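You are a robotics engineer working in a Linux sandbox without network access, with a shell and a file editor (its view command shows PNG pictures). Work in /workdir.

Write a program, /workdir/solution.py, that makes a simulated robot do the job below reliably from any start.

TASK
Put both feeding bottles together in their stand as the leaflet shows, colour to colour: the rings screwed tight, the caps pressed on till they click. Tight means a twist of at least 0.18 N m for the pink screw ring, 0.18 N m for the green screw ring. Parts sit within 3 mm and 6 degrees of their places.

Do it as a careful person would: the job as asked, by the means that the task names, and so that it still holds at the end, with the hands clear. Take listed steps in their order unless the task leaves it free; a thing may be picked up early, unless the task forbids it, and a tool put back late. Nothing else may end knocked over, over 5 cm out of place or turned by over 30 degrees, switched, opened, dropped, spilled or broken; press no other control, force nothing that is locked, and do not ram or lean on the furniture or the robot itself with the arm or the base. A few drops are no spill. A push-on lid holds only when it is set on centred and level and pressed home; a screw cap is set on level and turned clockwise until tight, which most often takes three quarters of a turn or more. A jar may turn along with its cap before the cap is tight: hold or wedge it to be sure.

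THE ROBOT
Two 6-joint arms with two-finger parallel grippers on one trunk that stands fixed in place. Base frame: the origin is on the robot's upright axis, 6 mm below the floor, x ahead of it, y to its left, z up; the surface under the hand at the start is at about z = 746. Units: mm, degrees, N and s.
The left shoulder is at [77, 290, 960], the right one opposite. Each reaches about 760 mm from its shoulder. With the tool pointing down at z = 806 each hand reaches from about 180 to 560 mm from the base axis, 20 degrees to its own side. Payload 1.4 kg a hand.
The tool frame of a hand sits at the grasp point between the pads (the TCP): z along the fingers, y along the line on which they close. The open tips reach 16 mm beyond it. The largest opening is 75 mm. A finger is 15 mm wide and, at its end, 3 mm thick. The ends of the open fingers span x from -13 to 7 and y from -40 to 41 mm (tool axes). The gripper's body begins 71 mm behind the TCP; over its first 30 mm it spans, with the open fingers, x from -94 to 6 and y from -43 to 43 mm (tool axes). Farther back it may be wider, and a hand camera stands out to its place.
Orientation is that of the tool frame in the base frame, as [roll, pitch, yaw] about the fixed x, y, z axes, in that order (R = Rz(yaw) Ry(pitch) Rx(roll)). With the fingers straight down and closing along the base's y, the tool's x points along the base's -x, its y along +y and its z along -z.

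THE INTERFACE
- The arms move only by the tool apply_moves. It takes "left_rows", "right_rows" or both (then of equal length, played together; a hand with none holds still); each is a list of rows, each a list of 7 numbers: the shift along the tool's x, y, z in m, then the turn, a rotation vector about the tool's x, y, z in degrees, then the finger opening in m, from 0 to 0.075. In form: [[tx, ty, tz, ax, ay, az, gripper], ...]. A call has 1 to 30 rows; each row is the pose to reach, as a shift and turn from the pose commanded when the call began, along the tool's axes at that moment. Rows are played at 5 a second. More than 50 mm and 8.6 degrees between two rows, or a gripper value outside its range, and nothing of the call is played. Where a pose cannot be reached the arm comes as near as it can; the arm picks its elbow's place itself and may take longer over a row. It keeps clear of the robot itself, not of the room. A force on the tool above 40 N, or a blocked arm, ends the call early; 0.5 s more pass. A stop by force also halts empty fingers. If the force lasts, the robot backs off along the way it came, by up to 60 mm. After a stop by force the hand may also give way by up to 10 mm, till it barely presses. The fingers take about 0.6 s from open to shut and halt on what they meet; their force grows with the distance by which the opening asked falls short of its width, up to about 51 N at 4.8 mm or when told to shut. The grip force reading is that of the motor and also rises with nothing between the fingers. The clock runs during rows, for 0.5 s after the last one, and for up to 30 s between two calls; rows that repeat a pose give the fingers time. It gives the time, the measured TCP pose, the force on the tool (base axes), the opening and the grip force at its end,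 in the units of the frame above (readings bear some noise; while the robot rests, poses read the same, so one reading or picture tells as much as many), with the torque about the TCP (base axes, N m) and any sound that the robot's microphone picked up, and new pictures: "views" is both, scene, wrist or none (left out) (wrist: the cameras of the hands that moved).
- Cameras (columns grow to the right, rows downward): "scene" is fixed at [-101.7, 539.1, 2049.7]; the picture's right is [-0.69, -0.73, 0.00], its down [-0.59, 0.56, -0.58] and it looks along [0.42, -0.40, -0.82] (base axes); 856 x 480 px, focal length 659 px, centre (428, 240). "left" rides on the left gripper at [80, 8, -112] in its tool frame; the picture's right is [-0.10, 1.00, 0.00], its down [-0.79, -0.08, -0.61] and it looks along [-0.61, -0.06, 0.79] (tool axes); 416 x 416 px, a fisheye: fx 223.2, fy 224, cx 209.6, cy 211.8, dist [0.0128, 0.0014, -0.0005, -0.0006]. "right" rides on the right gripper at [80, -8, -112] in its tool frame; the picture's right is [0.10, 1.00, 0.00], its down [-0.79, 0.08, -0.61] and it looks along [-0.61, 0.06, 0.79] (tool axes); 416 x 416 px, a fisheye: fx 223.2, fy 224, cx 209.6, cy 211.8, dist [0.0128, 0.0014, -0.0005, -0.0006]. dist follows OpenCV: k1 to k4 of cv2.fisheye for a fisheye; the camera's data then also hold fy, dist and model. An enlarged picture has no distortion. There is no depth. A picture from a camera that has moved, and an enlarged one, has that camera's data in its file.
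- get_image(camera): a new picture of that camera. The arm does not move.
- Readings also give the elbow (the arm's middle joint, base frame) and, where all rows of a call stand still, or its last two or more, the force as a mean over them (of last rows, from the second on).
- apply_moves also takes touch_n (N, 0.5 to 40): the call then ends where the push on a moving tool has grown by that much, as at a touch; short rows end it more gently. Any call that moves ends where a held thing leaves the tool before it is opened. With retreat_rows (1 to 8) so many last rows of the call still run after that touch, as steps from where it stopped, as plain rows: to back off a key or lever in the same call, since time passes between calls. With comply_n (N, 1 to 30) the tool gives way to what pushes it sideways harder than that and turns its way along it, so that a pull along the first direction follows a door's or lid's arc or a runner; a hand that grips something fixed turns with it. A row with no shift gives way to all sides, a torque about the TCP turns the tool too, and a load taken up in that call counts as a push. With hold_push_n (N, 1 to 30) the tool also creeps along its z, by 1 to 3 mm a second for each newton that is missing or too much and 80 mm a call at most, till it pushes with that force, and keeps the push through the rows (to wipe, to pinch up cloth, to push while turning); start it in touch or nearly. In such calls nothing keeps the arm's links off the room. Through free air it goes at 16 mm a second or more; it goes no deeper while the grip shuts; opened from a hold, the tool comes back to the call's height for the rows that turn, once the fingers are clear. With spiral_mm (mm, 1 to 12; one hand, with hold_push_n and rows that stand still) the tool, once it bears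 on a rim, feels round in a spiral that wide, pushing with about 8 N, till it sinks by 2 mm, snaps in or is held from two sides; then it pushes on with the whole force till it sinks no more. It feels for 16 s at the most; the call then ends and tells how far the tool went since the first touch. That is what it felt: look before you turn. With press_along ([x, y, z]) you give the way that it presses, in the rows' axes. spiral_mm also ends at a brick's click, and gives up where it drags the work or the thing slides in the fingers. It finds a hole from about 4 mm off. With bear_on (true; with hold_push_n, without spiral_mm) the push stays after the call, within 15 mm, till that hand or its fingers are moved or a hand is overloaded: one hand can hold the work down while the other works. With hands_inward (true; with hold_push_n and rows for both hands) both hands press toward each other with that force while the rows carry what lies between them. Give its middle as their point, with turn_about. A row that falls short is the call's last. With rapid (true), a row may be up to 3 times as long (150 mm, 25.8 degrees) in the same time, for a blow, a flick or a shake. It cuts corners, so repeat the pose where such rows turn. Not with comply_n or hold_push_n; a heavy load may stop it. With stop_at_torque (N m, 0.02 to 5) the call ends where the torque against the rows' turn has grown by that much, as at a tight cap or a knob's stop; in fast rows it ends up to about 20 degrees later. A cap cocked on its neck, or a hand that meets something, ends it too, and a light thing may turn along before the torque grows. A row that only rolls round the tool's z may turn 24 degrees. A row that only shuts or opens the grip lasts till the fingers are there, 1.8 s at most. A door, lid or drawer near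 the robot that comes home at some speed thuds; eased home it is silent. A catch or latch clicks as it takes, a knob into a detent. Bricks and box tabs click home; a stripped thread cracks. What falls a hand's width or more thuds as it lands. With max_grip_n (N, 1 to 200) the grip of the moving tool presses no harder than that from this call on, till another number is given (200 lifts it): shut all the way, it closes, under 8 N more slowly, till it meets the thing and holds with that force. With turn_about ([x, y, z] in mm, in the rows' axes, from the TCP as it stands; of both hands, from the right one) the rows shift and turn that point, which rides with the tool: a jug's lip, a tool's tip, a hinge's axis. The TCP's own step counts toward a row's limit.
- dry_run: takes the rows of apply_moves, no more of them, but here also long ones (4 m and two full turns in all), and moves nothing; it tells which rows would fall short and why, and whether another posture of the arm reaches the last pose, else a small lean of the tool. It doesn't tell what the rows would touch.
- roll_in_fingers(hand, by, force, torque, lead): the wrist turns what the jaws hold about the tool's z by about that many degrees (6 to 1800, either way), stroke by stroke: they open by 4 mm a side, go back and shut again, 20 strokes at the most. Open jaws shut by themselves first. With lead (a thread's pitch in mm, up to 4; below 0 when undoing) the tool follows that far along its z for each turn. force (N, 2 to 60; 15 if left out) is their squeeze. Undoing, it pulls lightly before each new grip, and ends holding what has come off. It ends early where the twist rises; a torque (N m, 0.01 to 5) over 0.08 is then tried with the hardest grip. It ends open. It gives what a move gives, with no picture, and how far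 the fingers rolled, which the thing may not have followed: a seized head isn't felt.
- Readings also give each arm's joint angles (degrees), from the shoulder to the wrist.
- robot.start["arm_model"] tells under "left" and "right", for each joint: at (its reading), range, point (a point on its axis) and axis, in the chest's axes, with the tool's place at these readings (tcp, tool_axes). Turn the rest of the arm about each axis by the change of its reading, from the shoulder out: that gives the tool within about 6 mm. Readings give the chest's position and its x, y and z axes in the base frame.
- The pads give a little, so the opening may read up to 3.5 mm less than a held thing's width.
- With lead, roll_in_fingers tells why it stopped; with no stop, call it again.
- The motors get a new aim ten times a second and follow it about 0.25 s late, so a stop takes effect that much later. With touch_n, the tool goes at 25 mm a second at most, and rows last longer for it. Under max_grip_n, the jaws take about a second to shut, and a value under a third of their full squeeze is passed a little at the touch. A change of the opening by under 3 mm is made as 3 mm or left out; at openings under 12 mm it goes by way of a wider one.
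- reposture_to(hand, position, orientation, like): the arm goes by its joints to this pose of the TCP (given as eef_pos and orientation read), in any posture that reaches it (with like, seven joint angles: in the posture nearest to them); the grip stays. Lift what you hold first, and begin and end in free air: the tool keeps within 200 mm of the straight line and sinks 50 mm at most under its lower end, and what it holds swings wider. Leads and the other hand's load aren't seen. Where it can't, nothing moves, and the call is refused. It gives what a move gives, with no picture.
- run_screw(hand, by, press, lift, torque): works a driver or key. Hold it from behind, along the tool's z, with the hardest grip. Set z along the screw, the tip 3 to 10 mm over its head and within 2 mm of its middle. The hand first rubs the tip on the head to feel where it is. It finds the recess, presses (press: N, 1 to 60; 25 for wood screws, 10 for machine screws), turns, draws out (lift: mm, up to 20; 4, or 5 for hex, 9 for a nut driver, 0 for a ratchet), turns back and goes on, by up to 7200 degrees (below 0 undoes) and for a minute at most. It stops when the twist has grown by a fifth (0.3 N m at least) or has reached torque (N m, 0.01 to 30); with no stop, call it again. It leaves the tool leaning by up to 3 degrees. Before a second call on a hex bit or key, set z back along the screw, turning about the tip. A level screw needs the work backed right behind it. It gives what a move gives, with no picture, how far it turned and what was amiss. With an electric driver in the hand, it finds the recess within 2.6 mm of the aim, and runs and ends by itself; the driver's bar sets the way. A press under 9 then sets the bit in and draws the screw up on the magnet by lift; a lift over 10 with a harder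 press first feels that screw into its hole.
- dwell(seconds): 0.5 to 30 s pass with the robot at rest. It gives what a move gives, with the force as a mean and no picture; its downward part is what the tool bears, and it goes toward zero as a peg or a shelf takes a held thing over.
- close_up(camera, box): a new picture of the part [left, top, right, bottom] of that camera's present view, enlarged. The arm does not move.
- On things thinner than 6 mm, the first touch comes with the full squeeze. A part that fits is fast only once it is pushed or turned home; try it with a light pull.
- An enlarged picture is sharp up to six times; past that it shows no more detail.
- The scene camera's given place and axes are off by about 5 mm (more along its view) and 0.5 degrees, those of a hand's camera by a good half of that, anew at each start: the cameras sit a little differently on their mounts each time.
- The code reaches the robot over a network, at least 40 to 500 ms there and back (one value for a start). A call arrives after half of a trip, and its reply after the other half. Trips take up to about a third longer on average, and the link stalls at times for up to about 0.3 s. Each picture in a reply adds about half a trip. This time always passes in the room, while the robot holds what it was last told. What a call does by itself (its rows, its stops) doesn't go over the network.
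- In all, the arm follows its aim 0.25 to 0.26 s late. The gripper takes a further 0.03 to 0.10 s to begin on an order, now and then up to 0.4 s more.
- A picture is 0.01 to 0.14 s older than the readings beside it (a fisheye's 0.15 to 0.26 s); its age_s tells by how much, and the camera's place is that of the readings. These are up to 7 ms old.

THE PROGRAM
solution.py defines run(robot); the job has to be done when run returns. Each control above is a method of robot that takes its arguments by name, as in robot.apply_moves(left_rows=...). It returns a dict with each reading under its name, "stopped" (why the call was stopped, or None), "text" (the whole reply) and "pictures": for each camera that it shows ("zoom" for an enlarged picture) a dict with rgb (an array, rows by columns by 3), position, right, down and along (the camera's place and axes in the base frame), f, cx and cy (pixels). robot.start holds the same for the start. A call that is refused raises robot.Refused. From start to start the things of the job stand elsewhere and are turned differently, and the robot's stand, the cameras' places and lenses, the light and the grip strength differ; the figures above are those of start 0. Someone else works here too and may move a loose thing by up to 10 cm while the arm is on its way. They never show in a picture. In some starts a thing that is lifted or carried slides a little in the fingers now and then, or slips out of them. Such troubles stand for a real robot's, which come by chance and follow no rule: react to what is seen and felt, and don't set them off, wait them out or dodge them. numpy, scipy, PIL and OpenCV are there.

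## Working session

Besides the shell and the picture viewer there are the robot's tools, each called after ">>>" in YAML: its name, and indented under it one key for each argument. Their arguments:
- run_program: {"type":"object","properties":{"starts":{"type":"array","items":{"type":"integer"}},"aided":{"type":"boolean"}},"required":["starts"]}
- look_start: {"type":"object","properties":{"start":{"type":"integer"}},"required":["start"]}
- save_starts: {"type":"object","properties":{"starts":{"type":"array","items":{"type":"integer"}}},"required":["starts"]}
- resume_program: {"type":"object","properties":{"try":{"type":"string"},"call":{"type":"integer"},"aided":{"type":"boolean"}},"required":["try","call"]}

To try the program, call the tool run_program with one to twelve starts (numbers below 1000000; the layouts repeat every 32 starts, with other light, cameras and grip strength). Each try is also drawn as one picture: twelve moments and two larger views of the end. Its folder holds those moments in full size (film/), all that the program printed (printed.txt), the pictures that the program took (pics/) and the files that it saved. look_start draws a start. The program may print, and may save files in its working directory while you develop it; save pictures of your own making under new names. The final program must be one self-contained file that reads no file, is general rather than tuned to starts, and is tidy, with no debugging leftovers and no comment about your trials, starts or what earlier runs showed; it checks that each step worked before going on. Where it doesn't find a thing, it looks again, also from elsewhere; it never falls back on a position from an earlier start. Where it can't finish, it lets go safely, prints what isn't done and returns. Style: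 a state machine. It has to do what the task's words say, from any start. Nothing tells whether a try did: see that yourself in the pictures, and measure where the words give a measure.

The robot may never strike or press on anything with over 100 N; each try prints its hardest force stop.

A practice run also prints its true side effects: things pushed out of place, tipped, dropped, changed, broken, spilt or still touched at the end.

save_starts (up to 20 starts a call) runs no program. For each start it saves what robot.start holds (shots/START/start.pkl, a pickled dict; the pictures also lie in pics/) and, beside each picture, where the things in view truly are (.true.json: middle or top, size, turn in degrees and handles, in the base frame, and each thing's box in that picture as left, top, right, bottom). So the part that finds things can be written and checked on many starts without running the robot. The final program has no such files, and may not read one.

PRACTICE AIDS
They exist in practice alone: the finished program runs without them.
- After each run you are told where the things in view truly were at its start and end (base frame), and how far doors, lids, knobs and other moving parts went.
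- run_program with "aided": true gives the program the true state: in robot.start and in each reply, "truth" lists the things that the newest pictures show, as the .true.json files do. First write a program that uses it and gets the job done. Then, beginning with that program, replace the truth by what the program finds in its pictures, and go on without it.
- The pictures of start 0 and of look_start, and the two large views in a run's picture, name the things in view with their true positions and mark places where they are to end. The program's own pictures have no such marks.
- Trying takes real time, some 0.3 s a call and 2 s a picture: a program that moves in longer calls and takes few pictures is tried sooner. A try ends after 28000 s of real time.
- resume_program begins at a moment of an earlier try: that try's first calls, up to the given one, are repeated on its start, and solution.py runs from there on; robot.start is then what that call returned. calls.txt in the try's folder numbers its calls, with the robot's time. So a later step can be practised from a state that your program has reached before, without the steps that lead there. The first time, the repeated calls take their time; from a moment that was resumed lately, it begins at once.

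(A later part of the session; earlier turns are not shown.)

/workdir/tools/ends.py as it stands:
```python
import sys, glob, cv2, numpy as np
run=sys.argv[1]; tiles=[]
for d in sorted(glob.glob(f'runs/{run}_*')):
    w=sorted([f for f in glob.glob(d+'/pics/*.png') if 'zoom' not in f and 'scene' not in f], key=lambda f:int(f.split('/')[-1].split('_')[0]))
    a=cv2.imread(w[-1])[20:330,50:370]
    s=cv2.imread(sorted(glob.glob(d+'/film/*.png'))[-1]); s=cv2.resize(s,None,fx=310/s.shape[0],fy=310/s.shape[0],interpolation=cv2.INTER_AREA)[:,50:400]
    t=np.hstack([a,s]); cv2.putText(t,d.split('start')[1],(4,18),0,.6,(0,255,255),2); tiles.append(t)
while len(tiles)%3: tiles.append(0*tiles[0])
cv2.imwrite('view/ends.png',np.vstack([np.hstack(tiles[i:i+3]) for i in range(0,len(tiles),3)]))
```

View /workdir/view/ends.png

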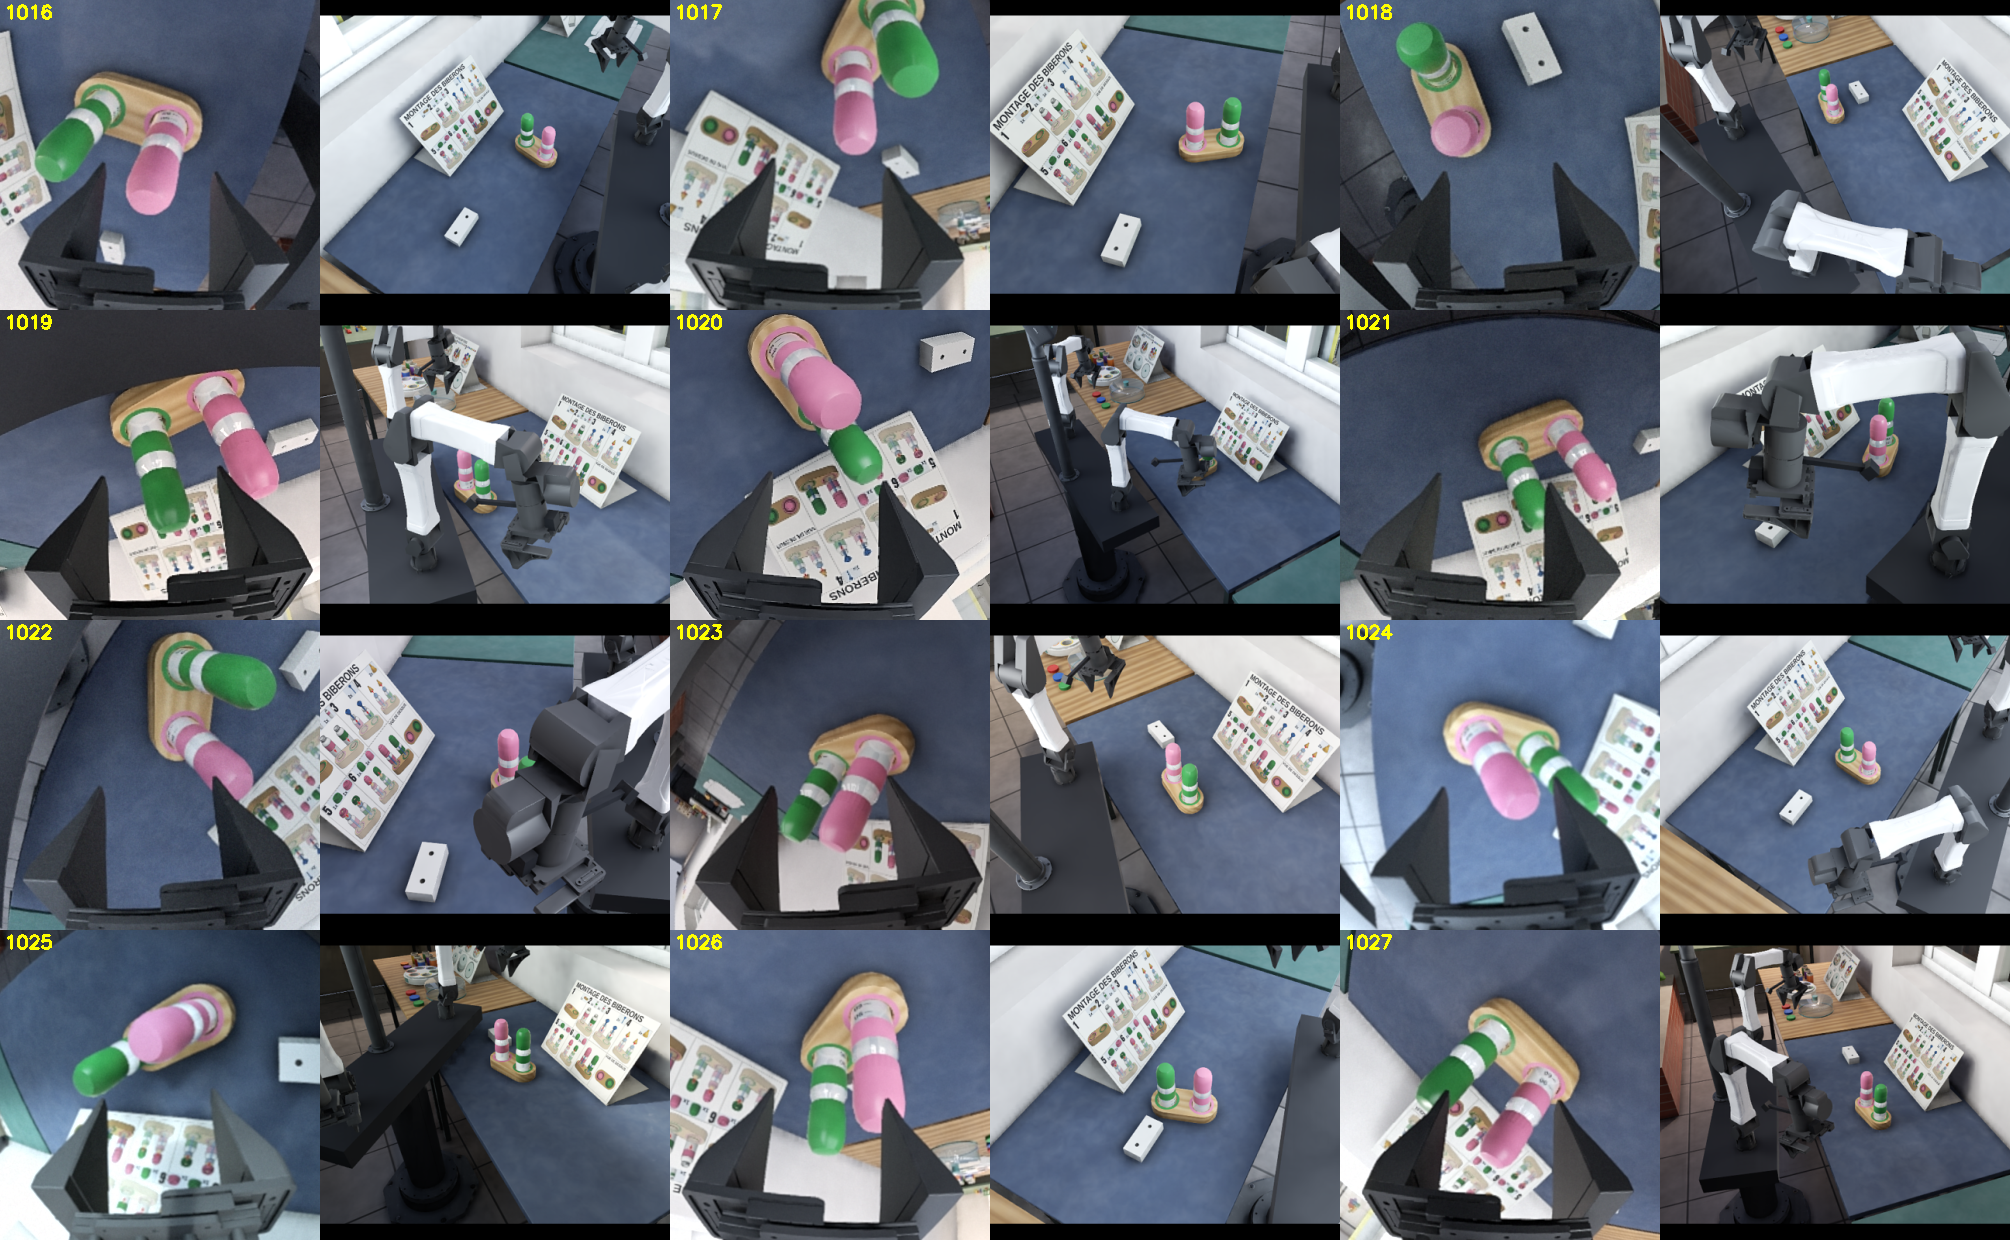

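View /workdir/runs/053_start1021/film.png

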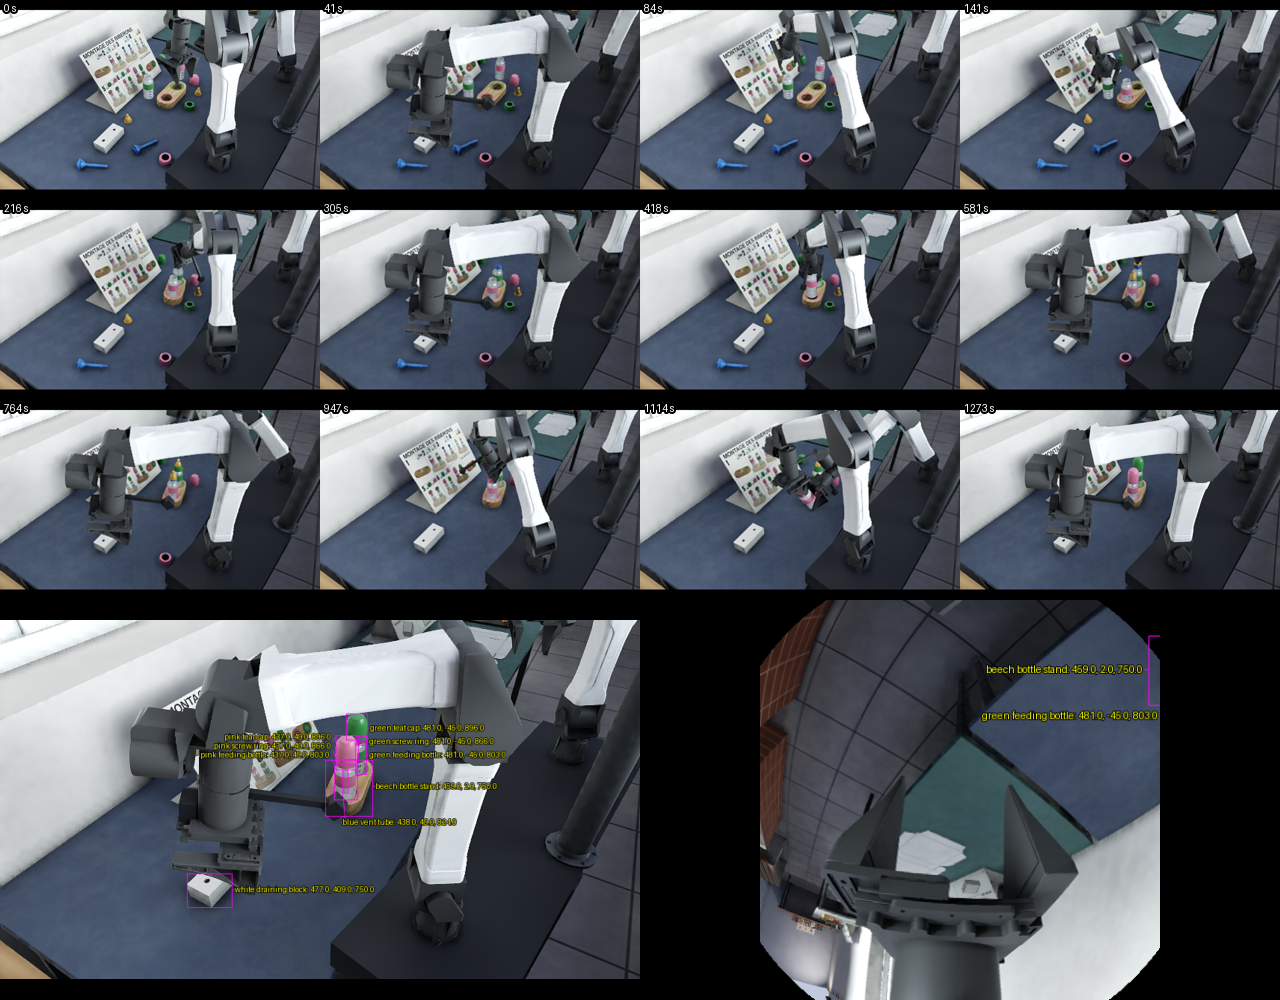

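>>> run_program:
  starts: [1028,1029,1030,1031,1032,1033,1034,1035,1036,1037,1038,1039]

```text
start 1028: the program ran to its end; ended at 1071 s after 597 calls; force stops 0; side effects: none; picture: runs/054_start1028/film.png
truly, at the start (base frame, mm): beech bottle stand middle [549.0, -149.0, 764.0], turned -93.0 degrees; pink feeding bottle middle [322.0, -97.0, 809.0], turned -142.0 degrees; blue vent tube middle [362.0, 261.0, 758.0], turned -149.0 degrees; amber teat middle [455.0, -10.0, 766.0], turned -152.0 degrees; green feeding bottle middle [467.0, 93.0, 809.0], turned 109.0 degrees; blue vent tube middle [583.0, 33.0, 758.0], turned -67.0 degrees; amber teat middle [630.0, 191.0, 766.0], turned 156.0 degrees; pink screw ring middle [343.0, 61.0, 757.0], turned -128.0 degrees; pink teat cap middle [371.0, -264.0, 771.0], turned 167.0 degrees; green screw ring middle [615.0, -317.0, 757.0], turned 25.0 degrees; green teat cap middle [473.0, -372.0, 771.0], turned 177.0 degrees; white draining block middle [538.0, 257.0, 764.0], turned -92.0 degrees
truly, at the end (base frame, mm): beech bottle stand middle [548.0, -149.0, 764.0], turned -93.0 degrees; pink feeding bottle middle [551.0, -98.0, 817.0], turned 38.0 degrees; blue vent tube middle [551.0, -98.0, 838.0], turned -29.0 degrees; green feeding bottle middle [544.0, -201.0, 817.0], turned -90.0 degrees; blue vent tube middle [545.0, -201.0, 838.0], turned 22.0 degrees; amber teat middle [551.0, -98.0, 906.0], turned 0.0 degrees; pink screw ring middle [551.0, -98.0, 879.0], turned -103.0 degrees; pink teat cap middle [551.0, -98.0, 909.0], turned -106.0 degrees; green screw ring middle [544.0, -201.0, 879.0], turned 28.0 degrees; green teat cap middle [544.0, -201.0, 909.0],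 turned 153.0 degrees; white draining block middle [538.0, 257.0, 764.0], turned -92.0 degrees
Both bottles are put together in their stand.

start 1029: the program ran to its end; ended at 946 s after 468 calls; force stops 0; side effects: none; picture: runs/054_start1029/film.png
truly, at the start (base frame, mm): beech bottle stand middle [343.0, 1.0, 750.0], turned 104.0 degrees; pink feeding bottle middle [531.0, -44.0, 795.0], turned 34.0 degrees; blue vent tube middle [470.0, 298.0, 744.0], turned 43.0 degrees; amber teat middle [444.0, -305.0, 752.0], turned -135.0 degrees; green feeding bottle middle [457.0, 433.0, 795.0], turned -176.0 degrees; blue vent tube middle [240.0, 556.0, 744.0], turned 80.0 degrees; amber teat middle [506.0, 87.0, 752.0], turned -15.0 degrees; pink screw ring middle [294.0, 293.0, 744.0], turned 11.0 degrees; pink teat cap middle [264.0, -186.0, 757.0], turned 27.0 degrees; green screw ring middle [564.0, -165.0, 744.0], turned 66.0 degrees; green teat cap middle [424.0, -190.0, 757.0], turned -78.0 degrees; white draining block middle [388.0, 407.0, 750.0], turned -79.0 degrees; leaflet middle [675.0, 274.0, 865.0], turned -82.0 degrees
truly, at the end (base frame, mm): beech bottle stand middle [343.0, 1.0, 750.0], turned 104.0 degrees; pink feeding bottle middle [354.0, -49.0, 803.0], turned 29.0 degrees; blue vent tube middle [329.0, 52.0, 824.0], turned -55.0 degrees; green feeding bottle middle [329.0, 53.0, 803.0], turned 50.0 degrees; blue vent tube middle [355.0, -49.0, 824.0], turned 10.0 degrees; pink screw ring middle [354.0, -49.0, 866.0], turned 114.0 degrees; pink teat cap middle [354.0, -49.0, 895.0], turned 71.0 degrees; green screw ring middle [329.0, 53.0, 866.0], turned -154.0 degrees; green teat cap middle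 [329.0, 53.0, 895.0], turned 7.0 degrees; white draining block middle [388.0, 407.0, 750.0], turned -79.0 degrees
Both bottles are put together in their stand.

start 1030: the program ran to its end; ended at 980 s after 519 calls; force stops 0; side effects: none; picture: runs/054_start1030/film.png
truly, at the start (base frame, mm): beech bottle stand middle [457.0, 45.0, 752.0], turned -84.0 degrees; pink feeding bottle middle [564.0, -69.0, 797.0], turned 176.0 degrees; blue vent tube middle [282.0, 118.0, 746.0], turned 47.0 degrees; amber teat middle [586.0, 36.0, 754.0], turned -54.0 degrees; green feeding bottle middle [596.0, 152.0, 797.0], turned 150.0 degrees; blue vent tube middle [415.0, 264.0, 746.0], turned -59.0 degrees; amber teat middle [575.0, 239.0, 754.0], turned -13.0 degrees; pink screw ring middle [388.0, 416.0, 746.0], turned -119.0 degrees; pink teat cap middle [537.0, -363.0, 759.0], turned 11.0 degrees; green screw ring middle [369.0, -72.0, 746.0], turned -121.0 degrees; green teat cap middle [528.0, -223.0, 759.0], turned 35.0 degrees; white draining block middle [505.0, 362.0, 752.0], turned -84.0 degrees
truly, at the end (base frame, mm): beech bottle stand middle [455.0, 44.0, 752.0], turned -84.0 degrees; pink feeding bottle middle [449.0, 97.0, 805.0], turned 78.0 degrees; blue vent tube middle [460.0, -8.0, 826.0], turned 172.0 degrees; green feeding bottle middle [461.0, -7.0, 805.0], turned 76.0 degrees; blue vent tube middle [449.0, 97.0, 826.0], turned -58.0 degrees; pink screw ring middle [449.0, 97.0, 868.0], turned 30.0 degrees; pink teat cap middle [449.0, 97.0, 897.0], turned 28.0 degrees; green screw ring middle [461.0, -7.0, 868.0], turned 29.0 degrees; green teat cap middle [461.0, -7.0, 897.0], turned 34.0 degrees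; white draining block middle [505.0, 362.0, 752.0], turned -84.0 degrees
check: the amber teat does not sit in its place
Both bottles are put together in their stand.

start 1031: the program ran to its end; ended at 1024 s after 535 calls; force stops 0; side effects: none; picture: runs/054_start1031/film.png
truly, at the start (base frame, mm): beech bottle stand middle [453.0, 24.0, 767.0], turned 111.0 degrees; pink feeding bottle middle [439.0, -378.0, 812.0], turned -124.0 degrees; blue vent tube middle [556.0, 202.0, 761.0], turned 1.0 degrees; amber teat middle [514.0, -185.0, 769.0], turned 10.0 degrees; green feeding bottle middle [378.0, 303.0, 812.0], turned 113.0 degrees; blue vent tube middle [359.0, 191.0, 761.0], turned 47.0 degrees; amber teat middle [575.0, 48.0, 769.0], turned -119.0 degrees; pink screw ring middle [423.0, 421.0, 760.0], turned 122.0 degrees; pink teat cap middle [433.0, -132.0, 774.0], turned -169.0 degrees; green screw ring middle [632.0, -15.0, 760.0], turned -61.0 degrees; green teat cap middle [597.0, -375.0, 774.0], turned 131.0 degrees; white draining block middle [525.0, 328.0, 767.0], turned -77.0 degrees
truly, at the end (base frame, mm): beech bottle stand middle [451.0, 25.0, 767.0], turned 112.0 degrees; pink feeding bottle middle [470.0, -22.0, 820.0], turned 149.0 degrees; green feeding bottle middle [432.0, 74.0, 820.0], turned 24.0 degrees; blue vent tube middle [431.0, 73.0, 841.0], turned 50.0 degrees; pink screw ring middle [470.0, -22.0, 882.0], turned -159.0 degrees; pink teat cap middle [470.0, -22.0, 912.0], turned 161.0 degrees; green screw ring middle [432.0, 74.0, 882.0], turned 98.0 degrees; green teat cap middle [432.0, 74.0, 912.0], turned -156.0 degrees; white draining block middle [525.0, 328.0, 767.0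], turned -77.0 degrees
Both bottles are put together in their stand.

start 1032: the program ran to its end; ended at 969 s after 555 calls; force stops 0; side effects: none; picture: runs/054_start1032/film.png
truly, at the start (base frame, mm): beech bottle stand middle [430.0, -22.0, 756.0], turned -22.0 degrees; pink feeding bottle middle [341.0, -149.0, 801.0], turned -122.0 degrees; blue vent tube middle [411.0, 143.0, 750.0], turned 1.0 degrees; amber teat middle [664.0, -254.0, 758.0], turned -121.0 degrees; green feeding bottle middle [637.0, -68.0, 801.0], turned -178.0 degrees; blue vent tube middle [397.0, 289.0, 751.0], turned 49.0 degrees; amber teat middle [543.0, 408.0, 758.0], turned -29.0 degrees; pink screw ring middle [559.0, 92.0, 750.0], turned 98.0 degrees; pink teat cap middle [604.0, -166.0, 763.0], turned -7.0 degrees; green screw ring middle [392.0, -428.0, 750.0], turned -131.0 degrees; green teat cap middle [587.0, -420.0, 763.0], turned 104.0 degrees; white draining block middle [584.0, 283.0, 756.0], turned -93.0 degrees
truly, at the end (base frame, mm): beech bottle stand middle [429.0, -22.0, 756.0], turned -23.0 degrees; pink feeding bottle middle [381.0, -1.0, 809.0], turned 61.0 degrees; blue vent tube middle [381.0, -1.0, 830.0], turned -99.0 degrees; amber teat middle [477.0, -41.0, 898.0], turned -155.0 degrees; green feeding bottle middle [477.0, -41.0, 809.0], turned 170.0 degrees; blue vent tube middle [477.0, -40.0, 830.0], turned -32.0 degrees; amber teat middle [381.0, 0.0, 898.0], turned 48.0 degrees; pink screw ring middle [381.0, -1.0, 872.0], turned 82.0 degrees; pink teat cap middle [381.0, -1.0, 902.0], turned 11.0 degrees; green screw ring middle [477.0, -41.0, 872.0], turned 90.0 degrees; green teat cap middle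 [477.0, -41.0, 902.0], turned 141.0 degrees
Both bottles are put together in their stand.

start 1033: the program ran to its end; ended at 1128 s after 616 calls; force stops 0; side effects: none; picture: runs/054_start1033/film.png
truly, at the start (base frame, mm): beech bottle stand middle [610.0, -130.0, 757.0], turned 82.0 degrees; pink feeding bottle middle [473.0, -496.0, 802.0], turned -16.0 degrees; blue vent tube middle [580.0, 383.0, 751.0], turned 53.0 degrees; amber teat middle [638.0, -285.0, 759.0], turned -1.0 degrees; green feeding bottle middle [447.0, 74.0, 802.0], turned 151.0 degrees; blue vent tube middle [525.0, 246.0, 752.0], turned -81.0 degrees; amber teat middle [590.0, 153.0, 759.0], turned -122.0 degrees; pink screw ring middle [599.0, 65.0, 751.0], turned 47.0 degrees; pink teat cap middle [433.0, -346.0, 764.0], turned 32.0 degrees; green screw ring middle [687.0, -445.0, 751.0], turned 163.0 degrees; green teat cap middle [458.0, -266.0, 764.0], turned -101.0 degrees
truly, at the end (base frame, mm): beech bottle stand middle [608.0, -130.0, 757.0], turned 81.0 degrees; pink feeding bottle middle [601.0, -181.0, 810.0], turned -137.0 degrees; blue vent tube middle [601.0, -180.0, 831.0], turned -70.0 degrees; green feeding bottle middle [617.0, -79.0, 810.0], turned 46.0 degrees; blue vent tube middle [616.0, -80.0, 831.0], turned -110.0 degrees; amber teat middle [617.0, -79.0, 899.0], turned 122.0 degrees; pink screw ring middle [601.0, -181.0, 873.0], turned 79.0 degrees; pink teat cap middle [601.0, -181.0, 903.0], turned -7.0 degrees; green screw ring middle [617.0, -79.0, 873.0], turned -82.0 degrees; green teat cap middle [617.0, -79.0, 903.0], turned -41.0 degrees
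Both bottles are put together in their stand.

start 1034: the program ran to its end; ended at 1050 s after 585 calls; force stops 0; side effects: none; picture: runs/054_start1034/film.png
truly, at the start (base frame, mm): beech bottle stand middle [553.0, -121.0, 749.0], turned 50.0 degrees; pink feeding bottle middle [477.0, -487.0, 794.0], turned -41.0 degrees; blue vent tube middle [510.0, 189.0, 743.0], turned -45.0 degrees; amber teat middle [340.0, -258.0, 751.0], turned 170.0 degrees; green feeding bottle middle [361.0, 5.0, 794.0], turned -144.0 degrees; blue vent tube middle [603.0, 92.0, 743.0], turned 125.0 degrees; amber teat middle [383.0, 202.0, 751.0], turned -42.0 degrees; pink screw ring middle [382.0, -164.0, 743.0], turned -111.0 degrees; pink teat cap middle [511.0, -367.0, 756.0], turned -13.0 degrees; green screw ring middle [367.0, -410.0, 743.0], turned -177.0 degrees; green teat cap middle [616.0, -307.0, 756.0], turned -132.0 degrees; white draining block middle [628.0, 222.0, 749.0], turned -102.0 degrees
truly, at the end (base frame, mm): beech bottle stand middle [551.0, -121.0, 749.0], turned 49.0 degrees; pink feeding bottle middle [518.0, -161.0, 802.0], turned -134.0 degrees; blue vent tube middle [518.0, -161.0, 823.0], turned -82.0 degrees; green feeding bottle middle [584.0, -82.0, 802.0], turned 26.0 degrees; blue vent tube middle [585.0, -83.0, 823.0], turned -119.0 degrees; pink screw ring middle [518.0, -161.0, 865.0], turned -130.0 degrees; pink teat cap middle [518.0, -161.0, 894.0], turned -14.0 degrees; green screw ring middle [584.0, -82.0, 865.0], turned -2.0 degrees; green teat cap middle [584.0, -82.0, 894.0], turned -123.0 degrees
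pick: the fingers shut to 30.0 mm on the amber teat
lift: stopped in row 4 (right hand): the held thing left the tool; the commanded pose is now the measured one
Both bottles are put together in their stand.

start 1035: the program ran to its end; ended at 1025 s after 558 calls; force stops 0; side effects: none; picture: runs/054_start1035/film.png
truly, at the start (base frame, mm): beech bottle stand middle [478.0, 64.0, 760.0], turned -79.0 degrees; pink feeding bottle middle [654.0, -27.0, 805.0], turned -59.0 degrees; blue vent tube middle [442.0, 543.0, 754.0], turned 87.0 degrees; amber teat middle [501.0, -85.0, 762.0], turned -76.0 degrees; green feeding bottle middle [528.0, 314.0, 805.0], turned 54.0 degrees; blue vent tube middle [402.0, 240.0, 754.0], turned -1.0 degrees; amber teat middle [556.0, 139.0, 762.0], turned -25.0 degrees; pink screw ring middle [374.0, 329.0, 753.0], turned -58.0 degrees; pink teat cap middle [351.0, 40.0, 767.0], turned -94.0 degrees; green screw ring middle [417.0, -103.0, 753.0], turned -145.0 degrees; green teat cap middle [657.0, -271.0, 767.0], turned -86.0 degrees; white draining block middle [506.0, 424.0, 760.0], turned -79.0 degrees
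truly, at the end (base frame, mm): beech bottle stand middle [477.0, 64.0, 760.0], turned -80.0 degrees; pink feeding bottle middle [468.0, 115.0, 813.0], turned 96.0 degrees; blue vent tube middle [468.0, 115.0, 834.0], turned -102.0 degrees; green feeding bottle middle [486.0, 13.0, 813.0], turned -70.0 degrees; blue vent tube middle [485.0, 12.0, 834.0], turned 18.0 degrees; pink screw ring middle [468.0, 115.0, 875.0], turned -8.0 degrees; pink teat cap middle [468.0, 115.0, 905.0], turned -33.0 degrees; green screw ring middle [486.0, 13.0, 875.0], turned -137.0 degrees; green teat cap middle [486.0, 13.0, 905.0], turned -36.0 degrees; white draining block middle [506.0, 424.0, 760.0], turned -79.0 degrees
Both bottles are put together in their stand.

start 1036: the program ran to its end; ended at 1131 s after 611 calls; force stops 0; side effects: none; picture: runs/054_start1036/film.png
truly, at the start (base frame, mm): beech bottle stand middle [476.0, -7.0, 767.0], turned -95.0 degrees; pink feeding bottle middle [496.0, -167.0, 812.0], turned -94.0 degrees; blue vent tube middle [721.0, 301.0, 762.0], turned -53.0 degrees; amber teat middle [283.0, -129.0, 769.0], turned 81.0 degrees; green feeding bottle middle [315.0, 57.0, 812.0], turned 69.0 degrees; blue vent tube middle [396.0, 287.0, 761.0], turned 41.0 degrees; amber teat middle [409.0, 186.0, 769.0], turned 64.0 degrees; pink screw ring middle [576.0, 141.0, 761.0], turned -109.0 degrees; pink teat cap middle [601.0, -177.0, 774.0], turned -81.0 degrees; green screw ring middle [629.0, -48.0, 761.0], turned 52.0 degrees; green teat cap middle [559.0, -302.0, 774.0], turned 49.0 degrees; white draining block middle [556.0, 306.0, 767.0], turned -92.0 degrees
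truly, at the end (base frame, mm): beech bottle stand middle [474.0, -7.0, 767.0], turned -94.0 degrees; pink feeding bottle middle [478.0, 44.0, 820.0], turned 101.0 degrees; blue vent tube middle [477.0, 44.0, 841.0], turned 142.0 degrees; amber teat middle [471.0, -59.0, 909.0], turned 27.0 degrees; green feeding bottle middle [470.0, -59.0, 820.0], turned -127.0 degrees; blue vent tube middle [471.0, -60.0, 841.0], turned -13.0 degrees; amber teat middle [477.0, 44.0, 909.0], turned 154.0 degrees; pink screw ring middle [478.0, 44.0, 883.0], turned -10.0 degrees; pink teat cap middle [478.0, 44.0, 913.0], turned -46.0 degrees; green screw ring middle [470.0, -59.0, 883.0], turned 120.0 degrees; green teat cap middle [470.0, -59.0, 913.0], turned 84.0 degrees; white draining block middle [556.0, 306.0, 767.0], turned -92.0 degrees
check: the amber teat does not sit in its place
align: stopped in row 4 (right hand): the held thing left the tool; the commanded pose is now the measured one
Both bottles are put together in their stand.

start 1037: the program ran to its end; ended at 914 s after 500 calls; force stops 0; side effects: none; picture: runs/054_start1037/film.png
truly, at the start (base frame, mm): beech bottle stand middle [343.0, 109.0, 754.0], turned 92.0 degrees; pink feeding bottle middle [652.0, -206.0, 799.0], turned 85.0 degrees; blue vent tube middle [268.0, 306.0, 748.0], turned 125.0 degrees; amber teat middle [331.0, -140.0, 756.0], turned 50.0 degrees; green feeding bottle middle [499.0, 103.0, 799.0], turned 48.0 degrees; blue vent tube middle [397.0, 351.0, 748.0], turned 8.0 degrees; amber teat middle [586.0, 379.0, 756.0], turned -163.0 degrees; pink screw ring middle [429.0, 183.0, 748.0], turned 94.0 degrees; pink teat cap middle [530.0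, -202.0, 761.0], turned 76.0 degrees; green screw ring middle [442.0, -200.0, 748.0], turned -93.0 degrees; green teat cap middle [488.0, -17.0, 761.0], turned 140.0 degrees; white draining block middle [472.0, 447.0, 754.0], turned -84.0 degrees; leaflet middle [718.0, 81.0, 869.0], turned -82.0 degrees
truly, at the end (base frame, mm): beech bottle stand middle [341.0, 110.0, 754.0], turned 93.0 degrees; pink feeding bottle middle [343.0, 58.0, 807.0], turned 9.0 degrees; blue vent tube middle [337.0, 162.0, 828.0], turned -98.0 degrees; green feeding bottle middle [338.0, 162.0, 807.0], turned -57.0 degrees; blue vent tube middle [344.0, 57.0, 828.0], turned -25.0 degrees; pink screw ring middle [343.0, 58.0, 869.0], turned 141.0 degrees; pink teat cap middle [343.0, 58.0, 899.0], turned 120.0 degrees; green screw ring middle [338.0, 162.0, 869.0], turned 27.0 degrees; green teat cap middle [338.0, 162.0, 899.0], turned 143.0 degrees; white draining block middle [472.0, 447.0, 754.0], turned -84.0 degrees
Both bottles are put together in their stand.

start 1038: the program ran to its end; ended at 1135 s after 586 calls; force stops 0; side effects: none; picture: runs/054_start1038/film.png
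truly, at the start (base frame, mm): beech bottle stand middle [526.0, 43.0, 765.0], turned 97.0 degrees; pink feeding bottle middle [414.0, -90.0, 810.0], turned 101.0 degrees; blue vent tube middle [533.0, 369.0, 759.0], turned -170.0 degrees; amber teat middle [462.0, -242.0, 767.0], turned -120.0 degrees; green feeding bottle middle [279.0, 85.0, 810.0], turned 77.0 degrees; blue vent tube middle [523.0, 233.0, 759.0], turned -30.0 degrees; amber teat middle [419.0, 222.0, 767.0], turned -43.0 degrees; pink screw ring middle [397.0, 73.0, 758.0], turned 141.0 degrees; pink teat cap middle [607.0, -342.0, 772.0], turned 79.0 degrees; green screw ring middle [643.0, -139.0, 758.0], turned 126.0 degrees; green teat cap middle [421.0, -358.0, 772.0], turned -156.0 degrees; white draining block middle [453.0, 374.0, 765.0], turned -78.0 degrees
truly, at the end (base frame, mm): beech bottle stand middle [526.0, 42.0, 765.0], turned 97.0 degrees; pink feeding bottle middle [532.0, -9.0, 818.0], turned -27.0 degrees; blue vent tube middle [531.0, -9.0, 839.0], turned 87.0 degrees; green feeding bottle middle [519.0, 94.0, 818.0], turned 50.0 degrees; blue vent tube middle [518.0, 93.0, 839.0], turned -108.0 degrees; pink screw ring middle [532.0, -9.0, 880.0], turned -93.0 degrees; pink teat cap middle [532.0, -9.0, 910.0], turned 137.0 degrees; green screw ring middle [519.0, 94.0, 880.0], turned -148.0 degrees; green teat cap middle [519.0, 94.0, 910.0], turned -57.0 degrees; white draining block middle [453.0, 374.0, 765.0], turned -78.0 degrees
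carry: there is no free way for the left arm
Both bottles are put together in their stand.

start 1039: the program ran to its end; ended at 980 s after 503 calls; force stops 0; side effects: none; picture: runs/054_start1039/film.png
truly, at the start (base frame, mm): beech bottle stand middle [428.0, 101.0, 752.0], turned -83.0 degrees; pink feeding bottle middle [596.0, -66.0, 797.0], turned 75.0 degrees; blue vent tube middle [388.0, 383.0, 747.0], turned -159.0 degrees; amber teat middle [329.0, 88.0, 754.0], turned -175.0 degrees; green feeding bottle middle [564.0, 295.0, 797.0], turned 8.0 degrees; blue vent tube middle [362.0, 279.0, 747.0], turned -95.0 degrees; amber teat middle [525.0, 204.0, 754.0], turned -77.0 degrees; pink screw ring middle [270.0, 418.0, 746.0], turned 145.0 degrees; pink teat cap middle [510.0, -168.0, 759.0], turned 85.0 degrees; green screw ring middle [441.0, -85.0, 746.0], turned -64.0 degrees; green teat cap middle [554.0, 80.0, 759.0], turned 132.0 degrees; white draining block middle [497.0, 411.0, 752.0], turned -86.0 degrees
truly, at the end (base frame, mm): beech bottle stand middle [427.0, 100.0, 752.0], turned -84.0 degrees; pink feeding bottle middle [421.0, 152.0, 805.0], turned 22.0 degrees; green feeding bottle middle [433.0, 49.0, 805.0], turned 136.0 degrees; blue vent tube middle [421.0, 153.0, 826.0], turned -46.0 degrees; pink screw ring middle [421.0, 152.0, 868.0], turned 135.0 degrees; pink teat cap middle [421.0, 152.0, 897.0], turned 82.0 degrees; green screw ring middle [433.0, 49.0, 868.0], turned -67.0 degrees; green teat cap middle [433.0, 49.0, 897.0], turned 167.0 degrees; white draining block middle [497.0, 411.0, 752.0], turned -86.0 degrees
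Both bottles are put together in their stand.
```

```bash
cd /workdir && python3 tools/ends.py 054 && cat runs/053_start1021/pics/$(ls runs/053_start1021/pics | grep json | sed -n 60p) | head -c 900; echo; awk '$2>130 && $2<230 && $4!="apply_moves"' runs/053_start1021/calls.txt | tr '\n' ';'; ls runs/053_start1021/pics | grep png | sed -n 25,80p | tr '\n' ' '
```

```text
{"position": [464.9, -180.1, 919.3], "right": [-0.9827, 0.1087, -0.15], "down": [-0.1378, 0.1129, 0.984], "along": [0.1239, 0.9876, -0.0959], "f": 315.8, "cx": 209.3, "cy": 433.8, "age_s": 0.188}
78 138.2 s get_image;79 138.6 s close_up;81 140.7 s close_up;86 151.4 s get_image;87 151.7 s close_up;91 156.2 s close_up;99 166.3 s close_up;101 182.4 s get_image;102 182.7 s close_up;104 184.8 s close_up;110 200.0 s get_image;111 200.3 s close_up;113 203.1 s close_up;124 217.8 s close_up;040_right.png 045_left.png 046_zoom.png 048_zoom.png 060_left.png 061_zoom.png 067_right.png 069_zoom.png 071_zoom.png 079_right.png 080_zoom.png 082_zoom.png 093_zoom.png 097_left.png 098_zoom.png 101_zoom.png 107_left.png 108_zoom.png 112_zoom.png 121_zoom.png 124_left.png 125_zoom.png 127_zoom.png 134_left.png 135_zoom.png 137_zoom.png 150_zoom.png 162_zoom.png 178_zoom.png 189_zoom.png 201_zoom.png 217_zoom.png 221_right.png 222_zoom.png 223_zoom.png 224_zoom.png 226_zoom.png 232_right.png 233_zoom.png 236_zoom.png 251_zoom.png 259_zoom.png 268_zoom.png 282_zoom.png 285_left.png 286_zoom.png 288_zoom.png 295_left.png 296_zoom.png 298_zoom.png 307_zoom.png 321_zoom.png 324_left.png 325_zoom.png 327_zoom.png 333_left.png 
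```

View /workdir/view/ends.png

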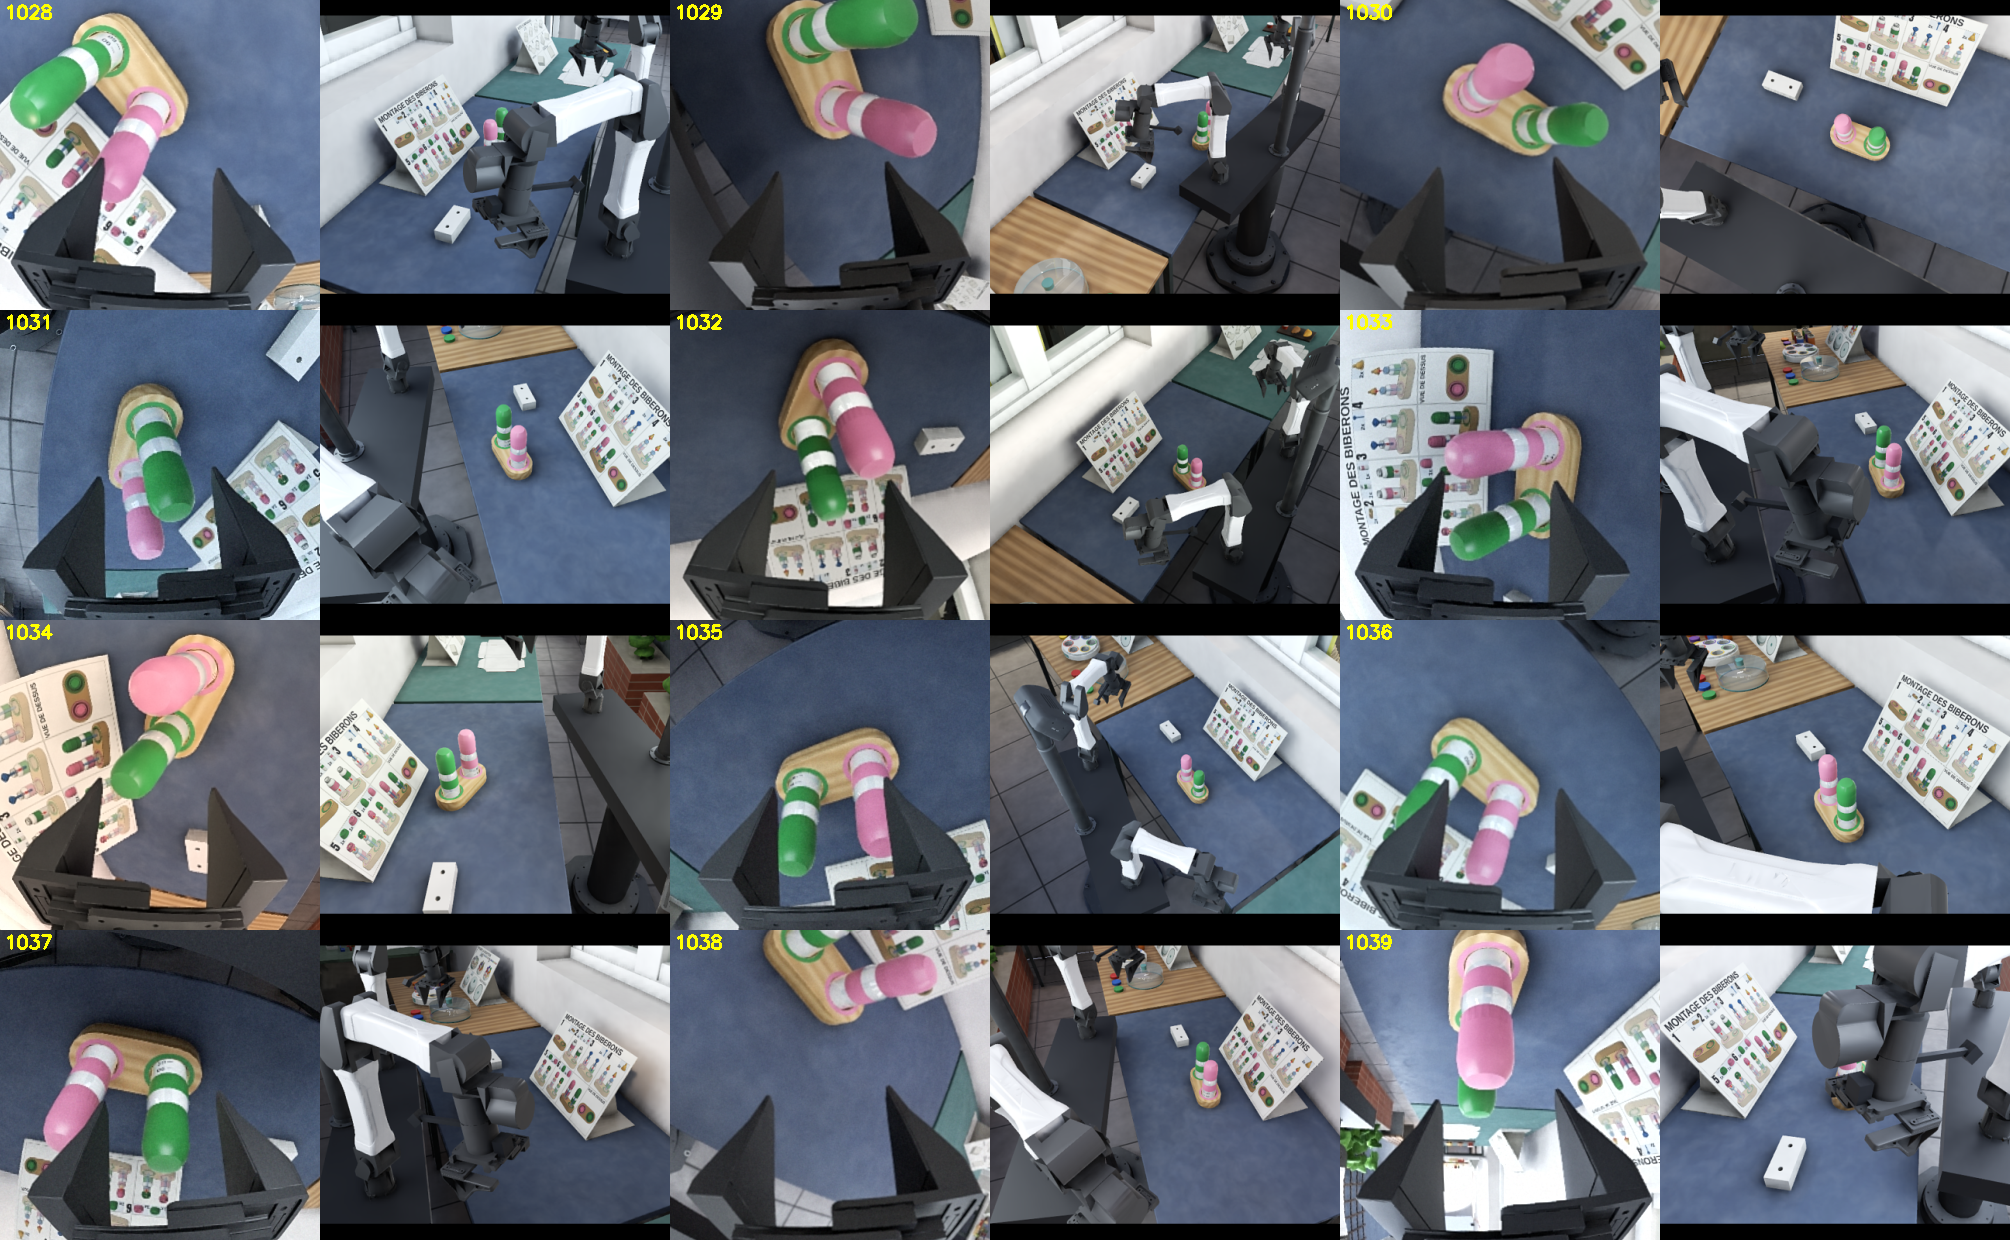

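```bash
cd /workdir && cat > tools/pics.py <<'EOF'
import sys, glob, cv2, numpy as np
d=glob.glob(f'runs/{sys.argv[1]}*')[0]; a,b=int(sys.argv[2]),int(sys.argv[3]); sz=int(sys.argv[4]) if len(sys.argv)>4 else 260
fs=[f for f in sorted(glob.glob(d+'/pics/*.png')) if a<=int(f.split('/')[-1].split('_')[0])<=b]
T=[]
for f in fs:
    t=cv2.resize(cv2.imread(f),(sz,sz),interpolation=cv2.INTER_AREA); cv2.putText(t,f.split('/')[-1][:-4],(4,16),0,.5,(0,255,255),1); T.append(t)
n=1900//sz
while len(T)%n: T.append(0*T[0])
cv2.imwrite('view/a.png',np.vstack([np.hstack(T[i:i+n]) for i in range(0,len(T),n)]))
EOF
python3 tools/pics.py 053_start1021 79 283
```

```text
(no output)
```

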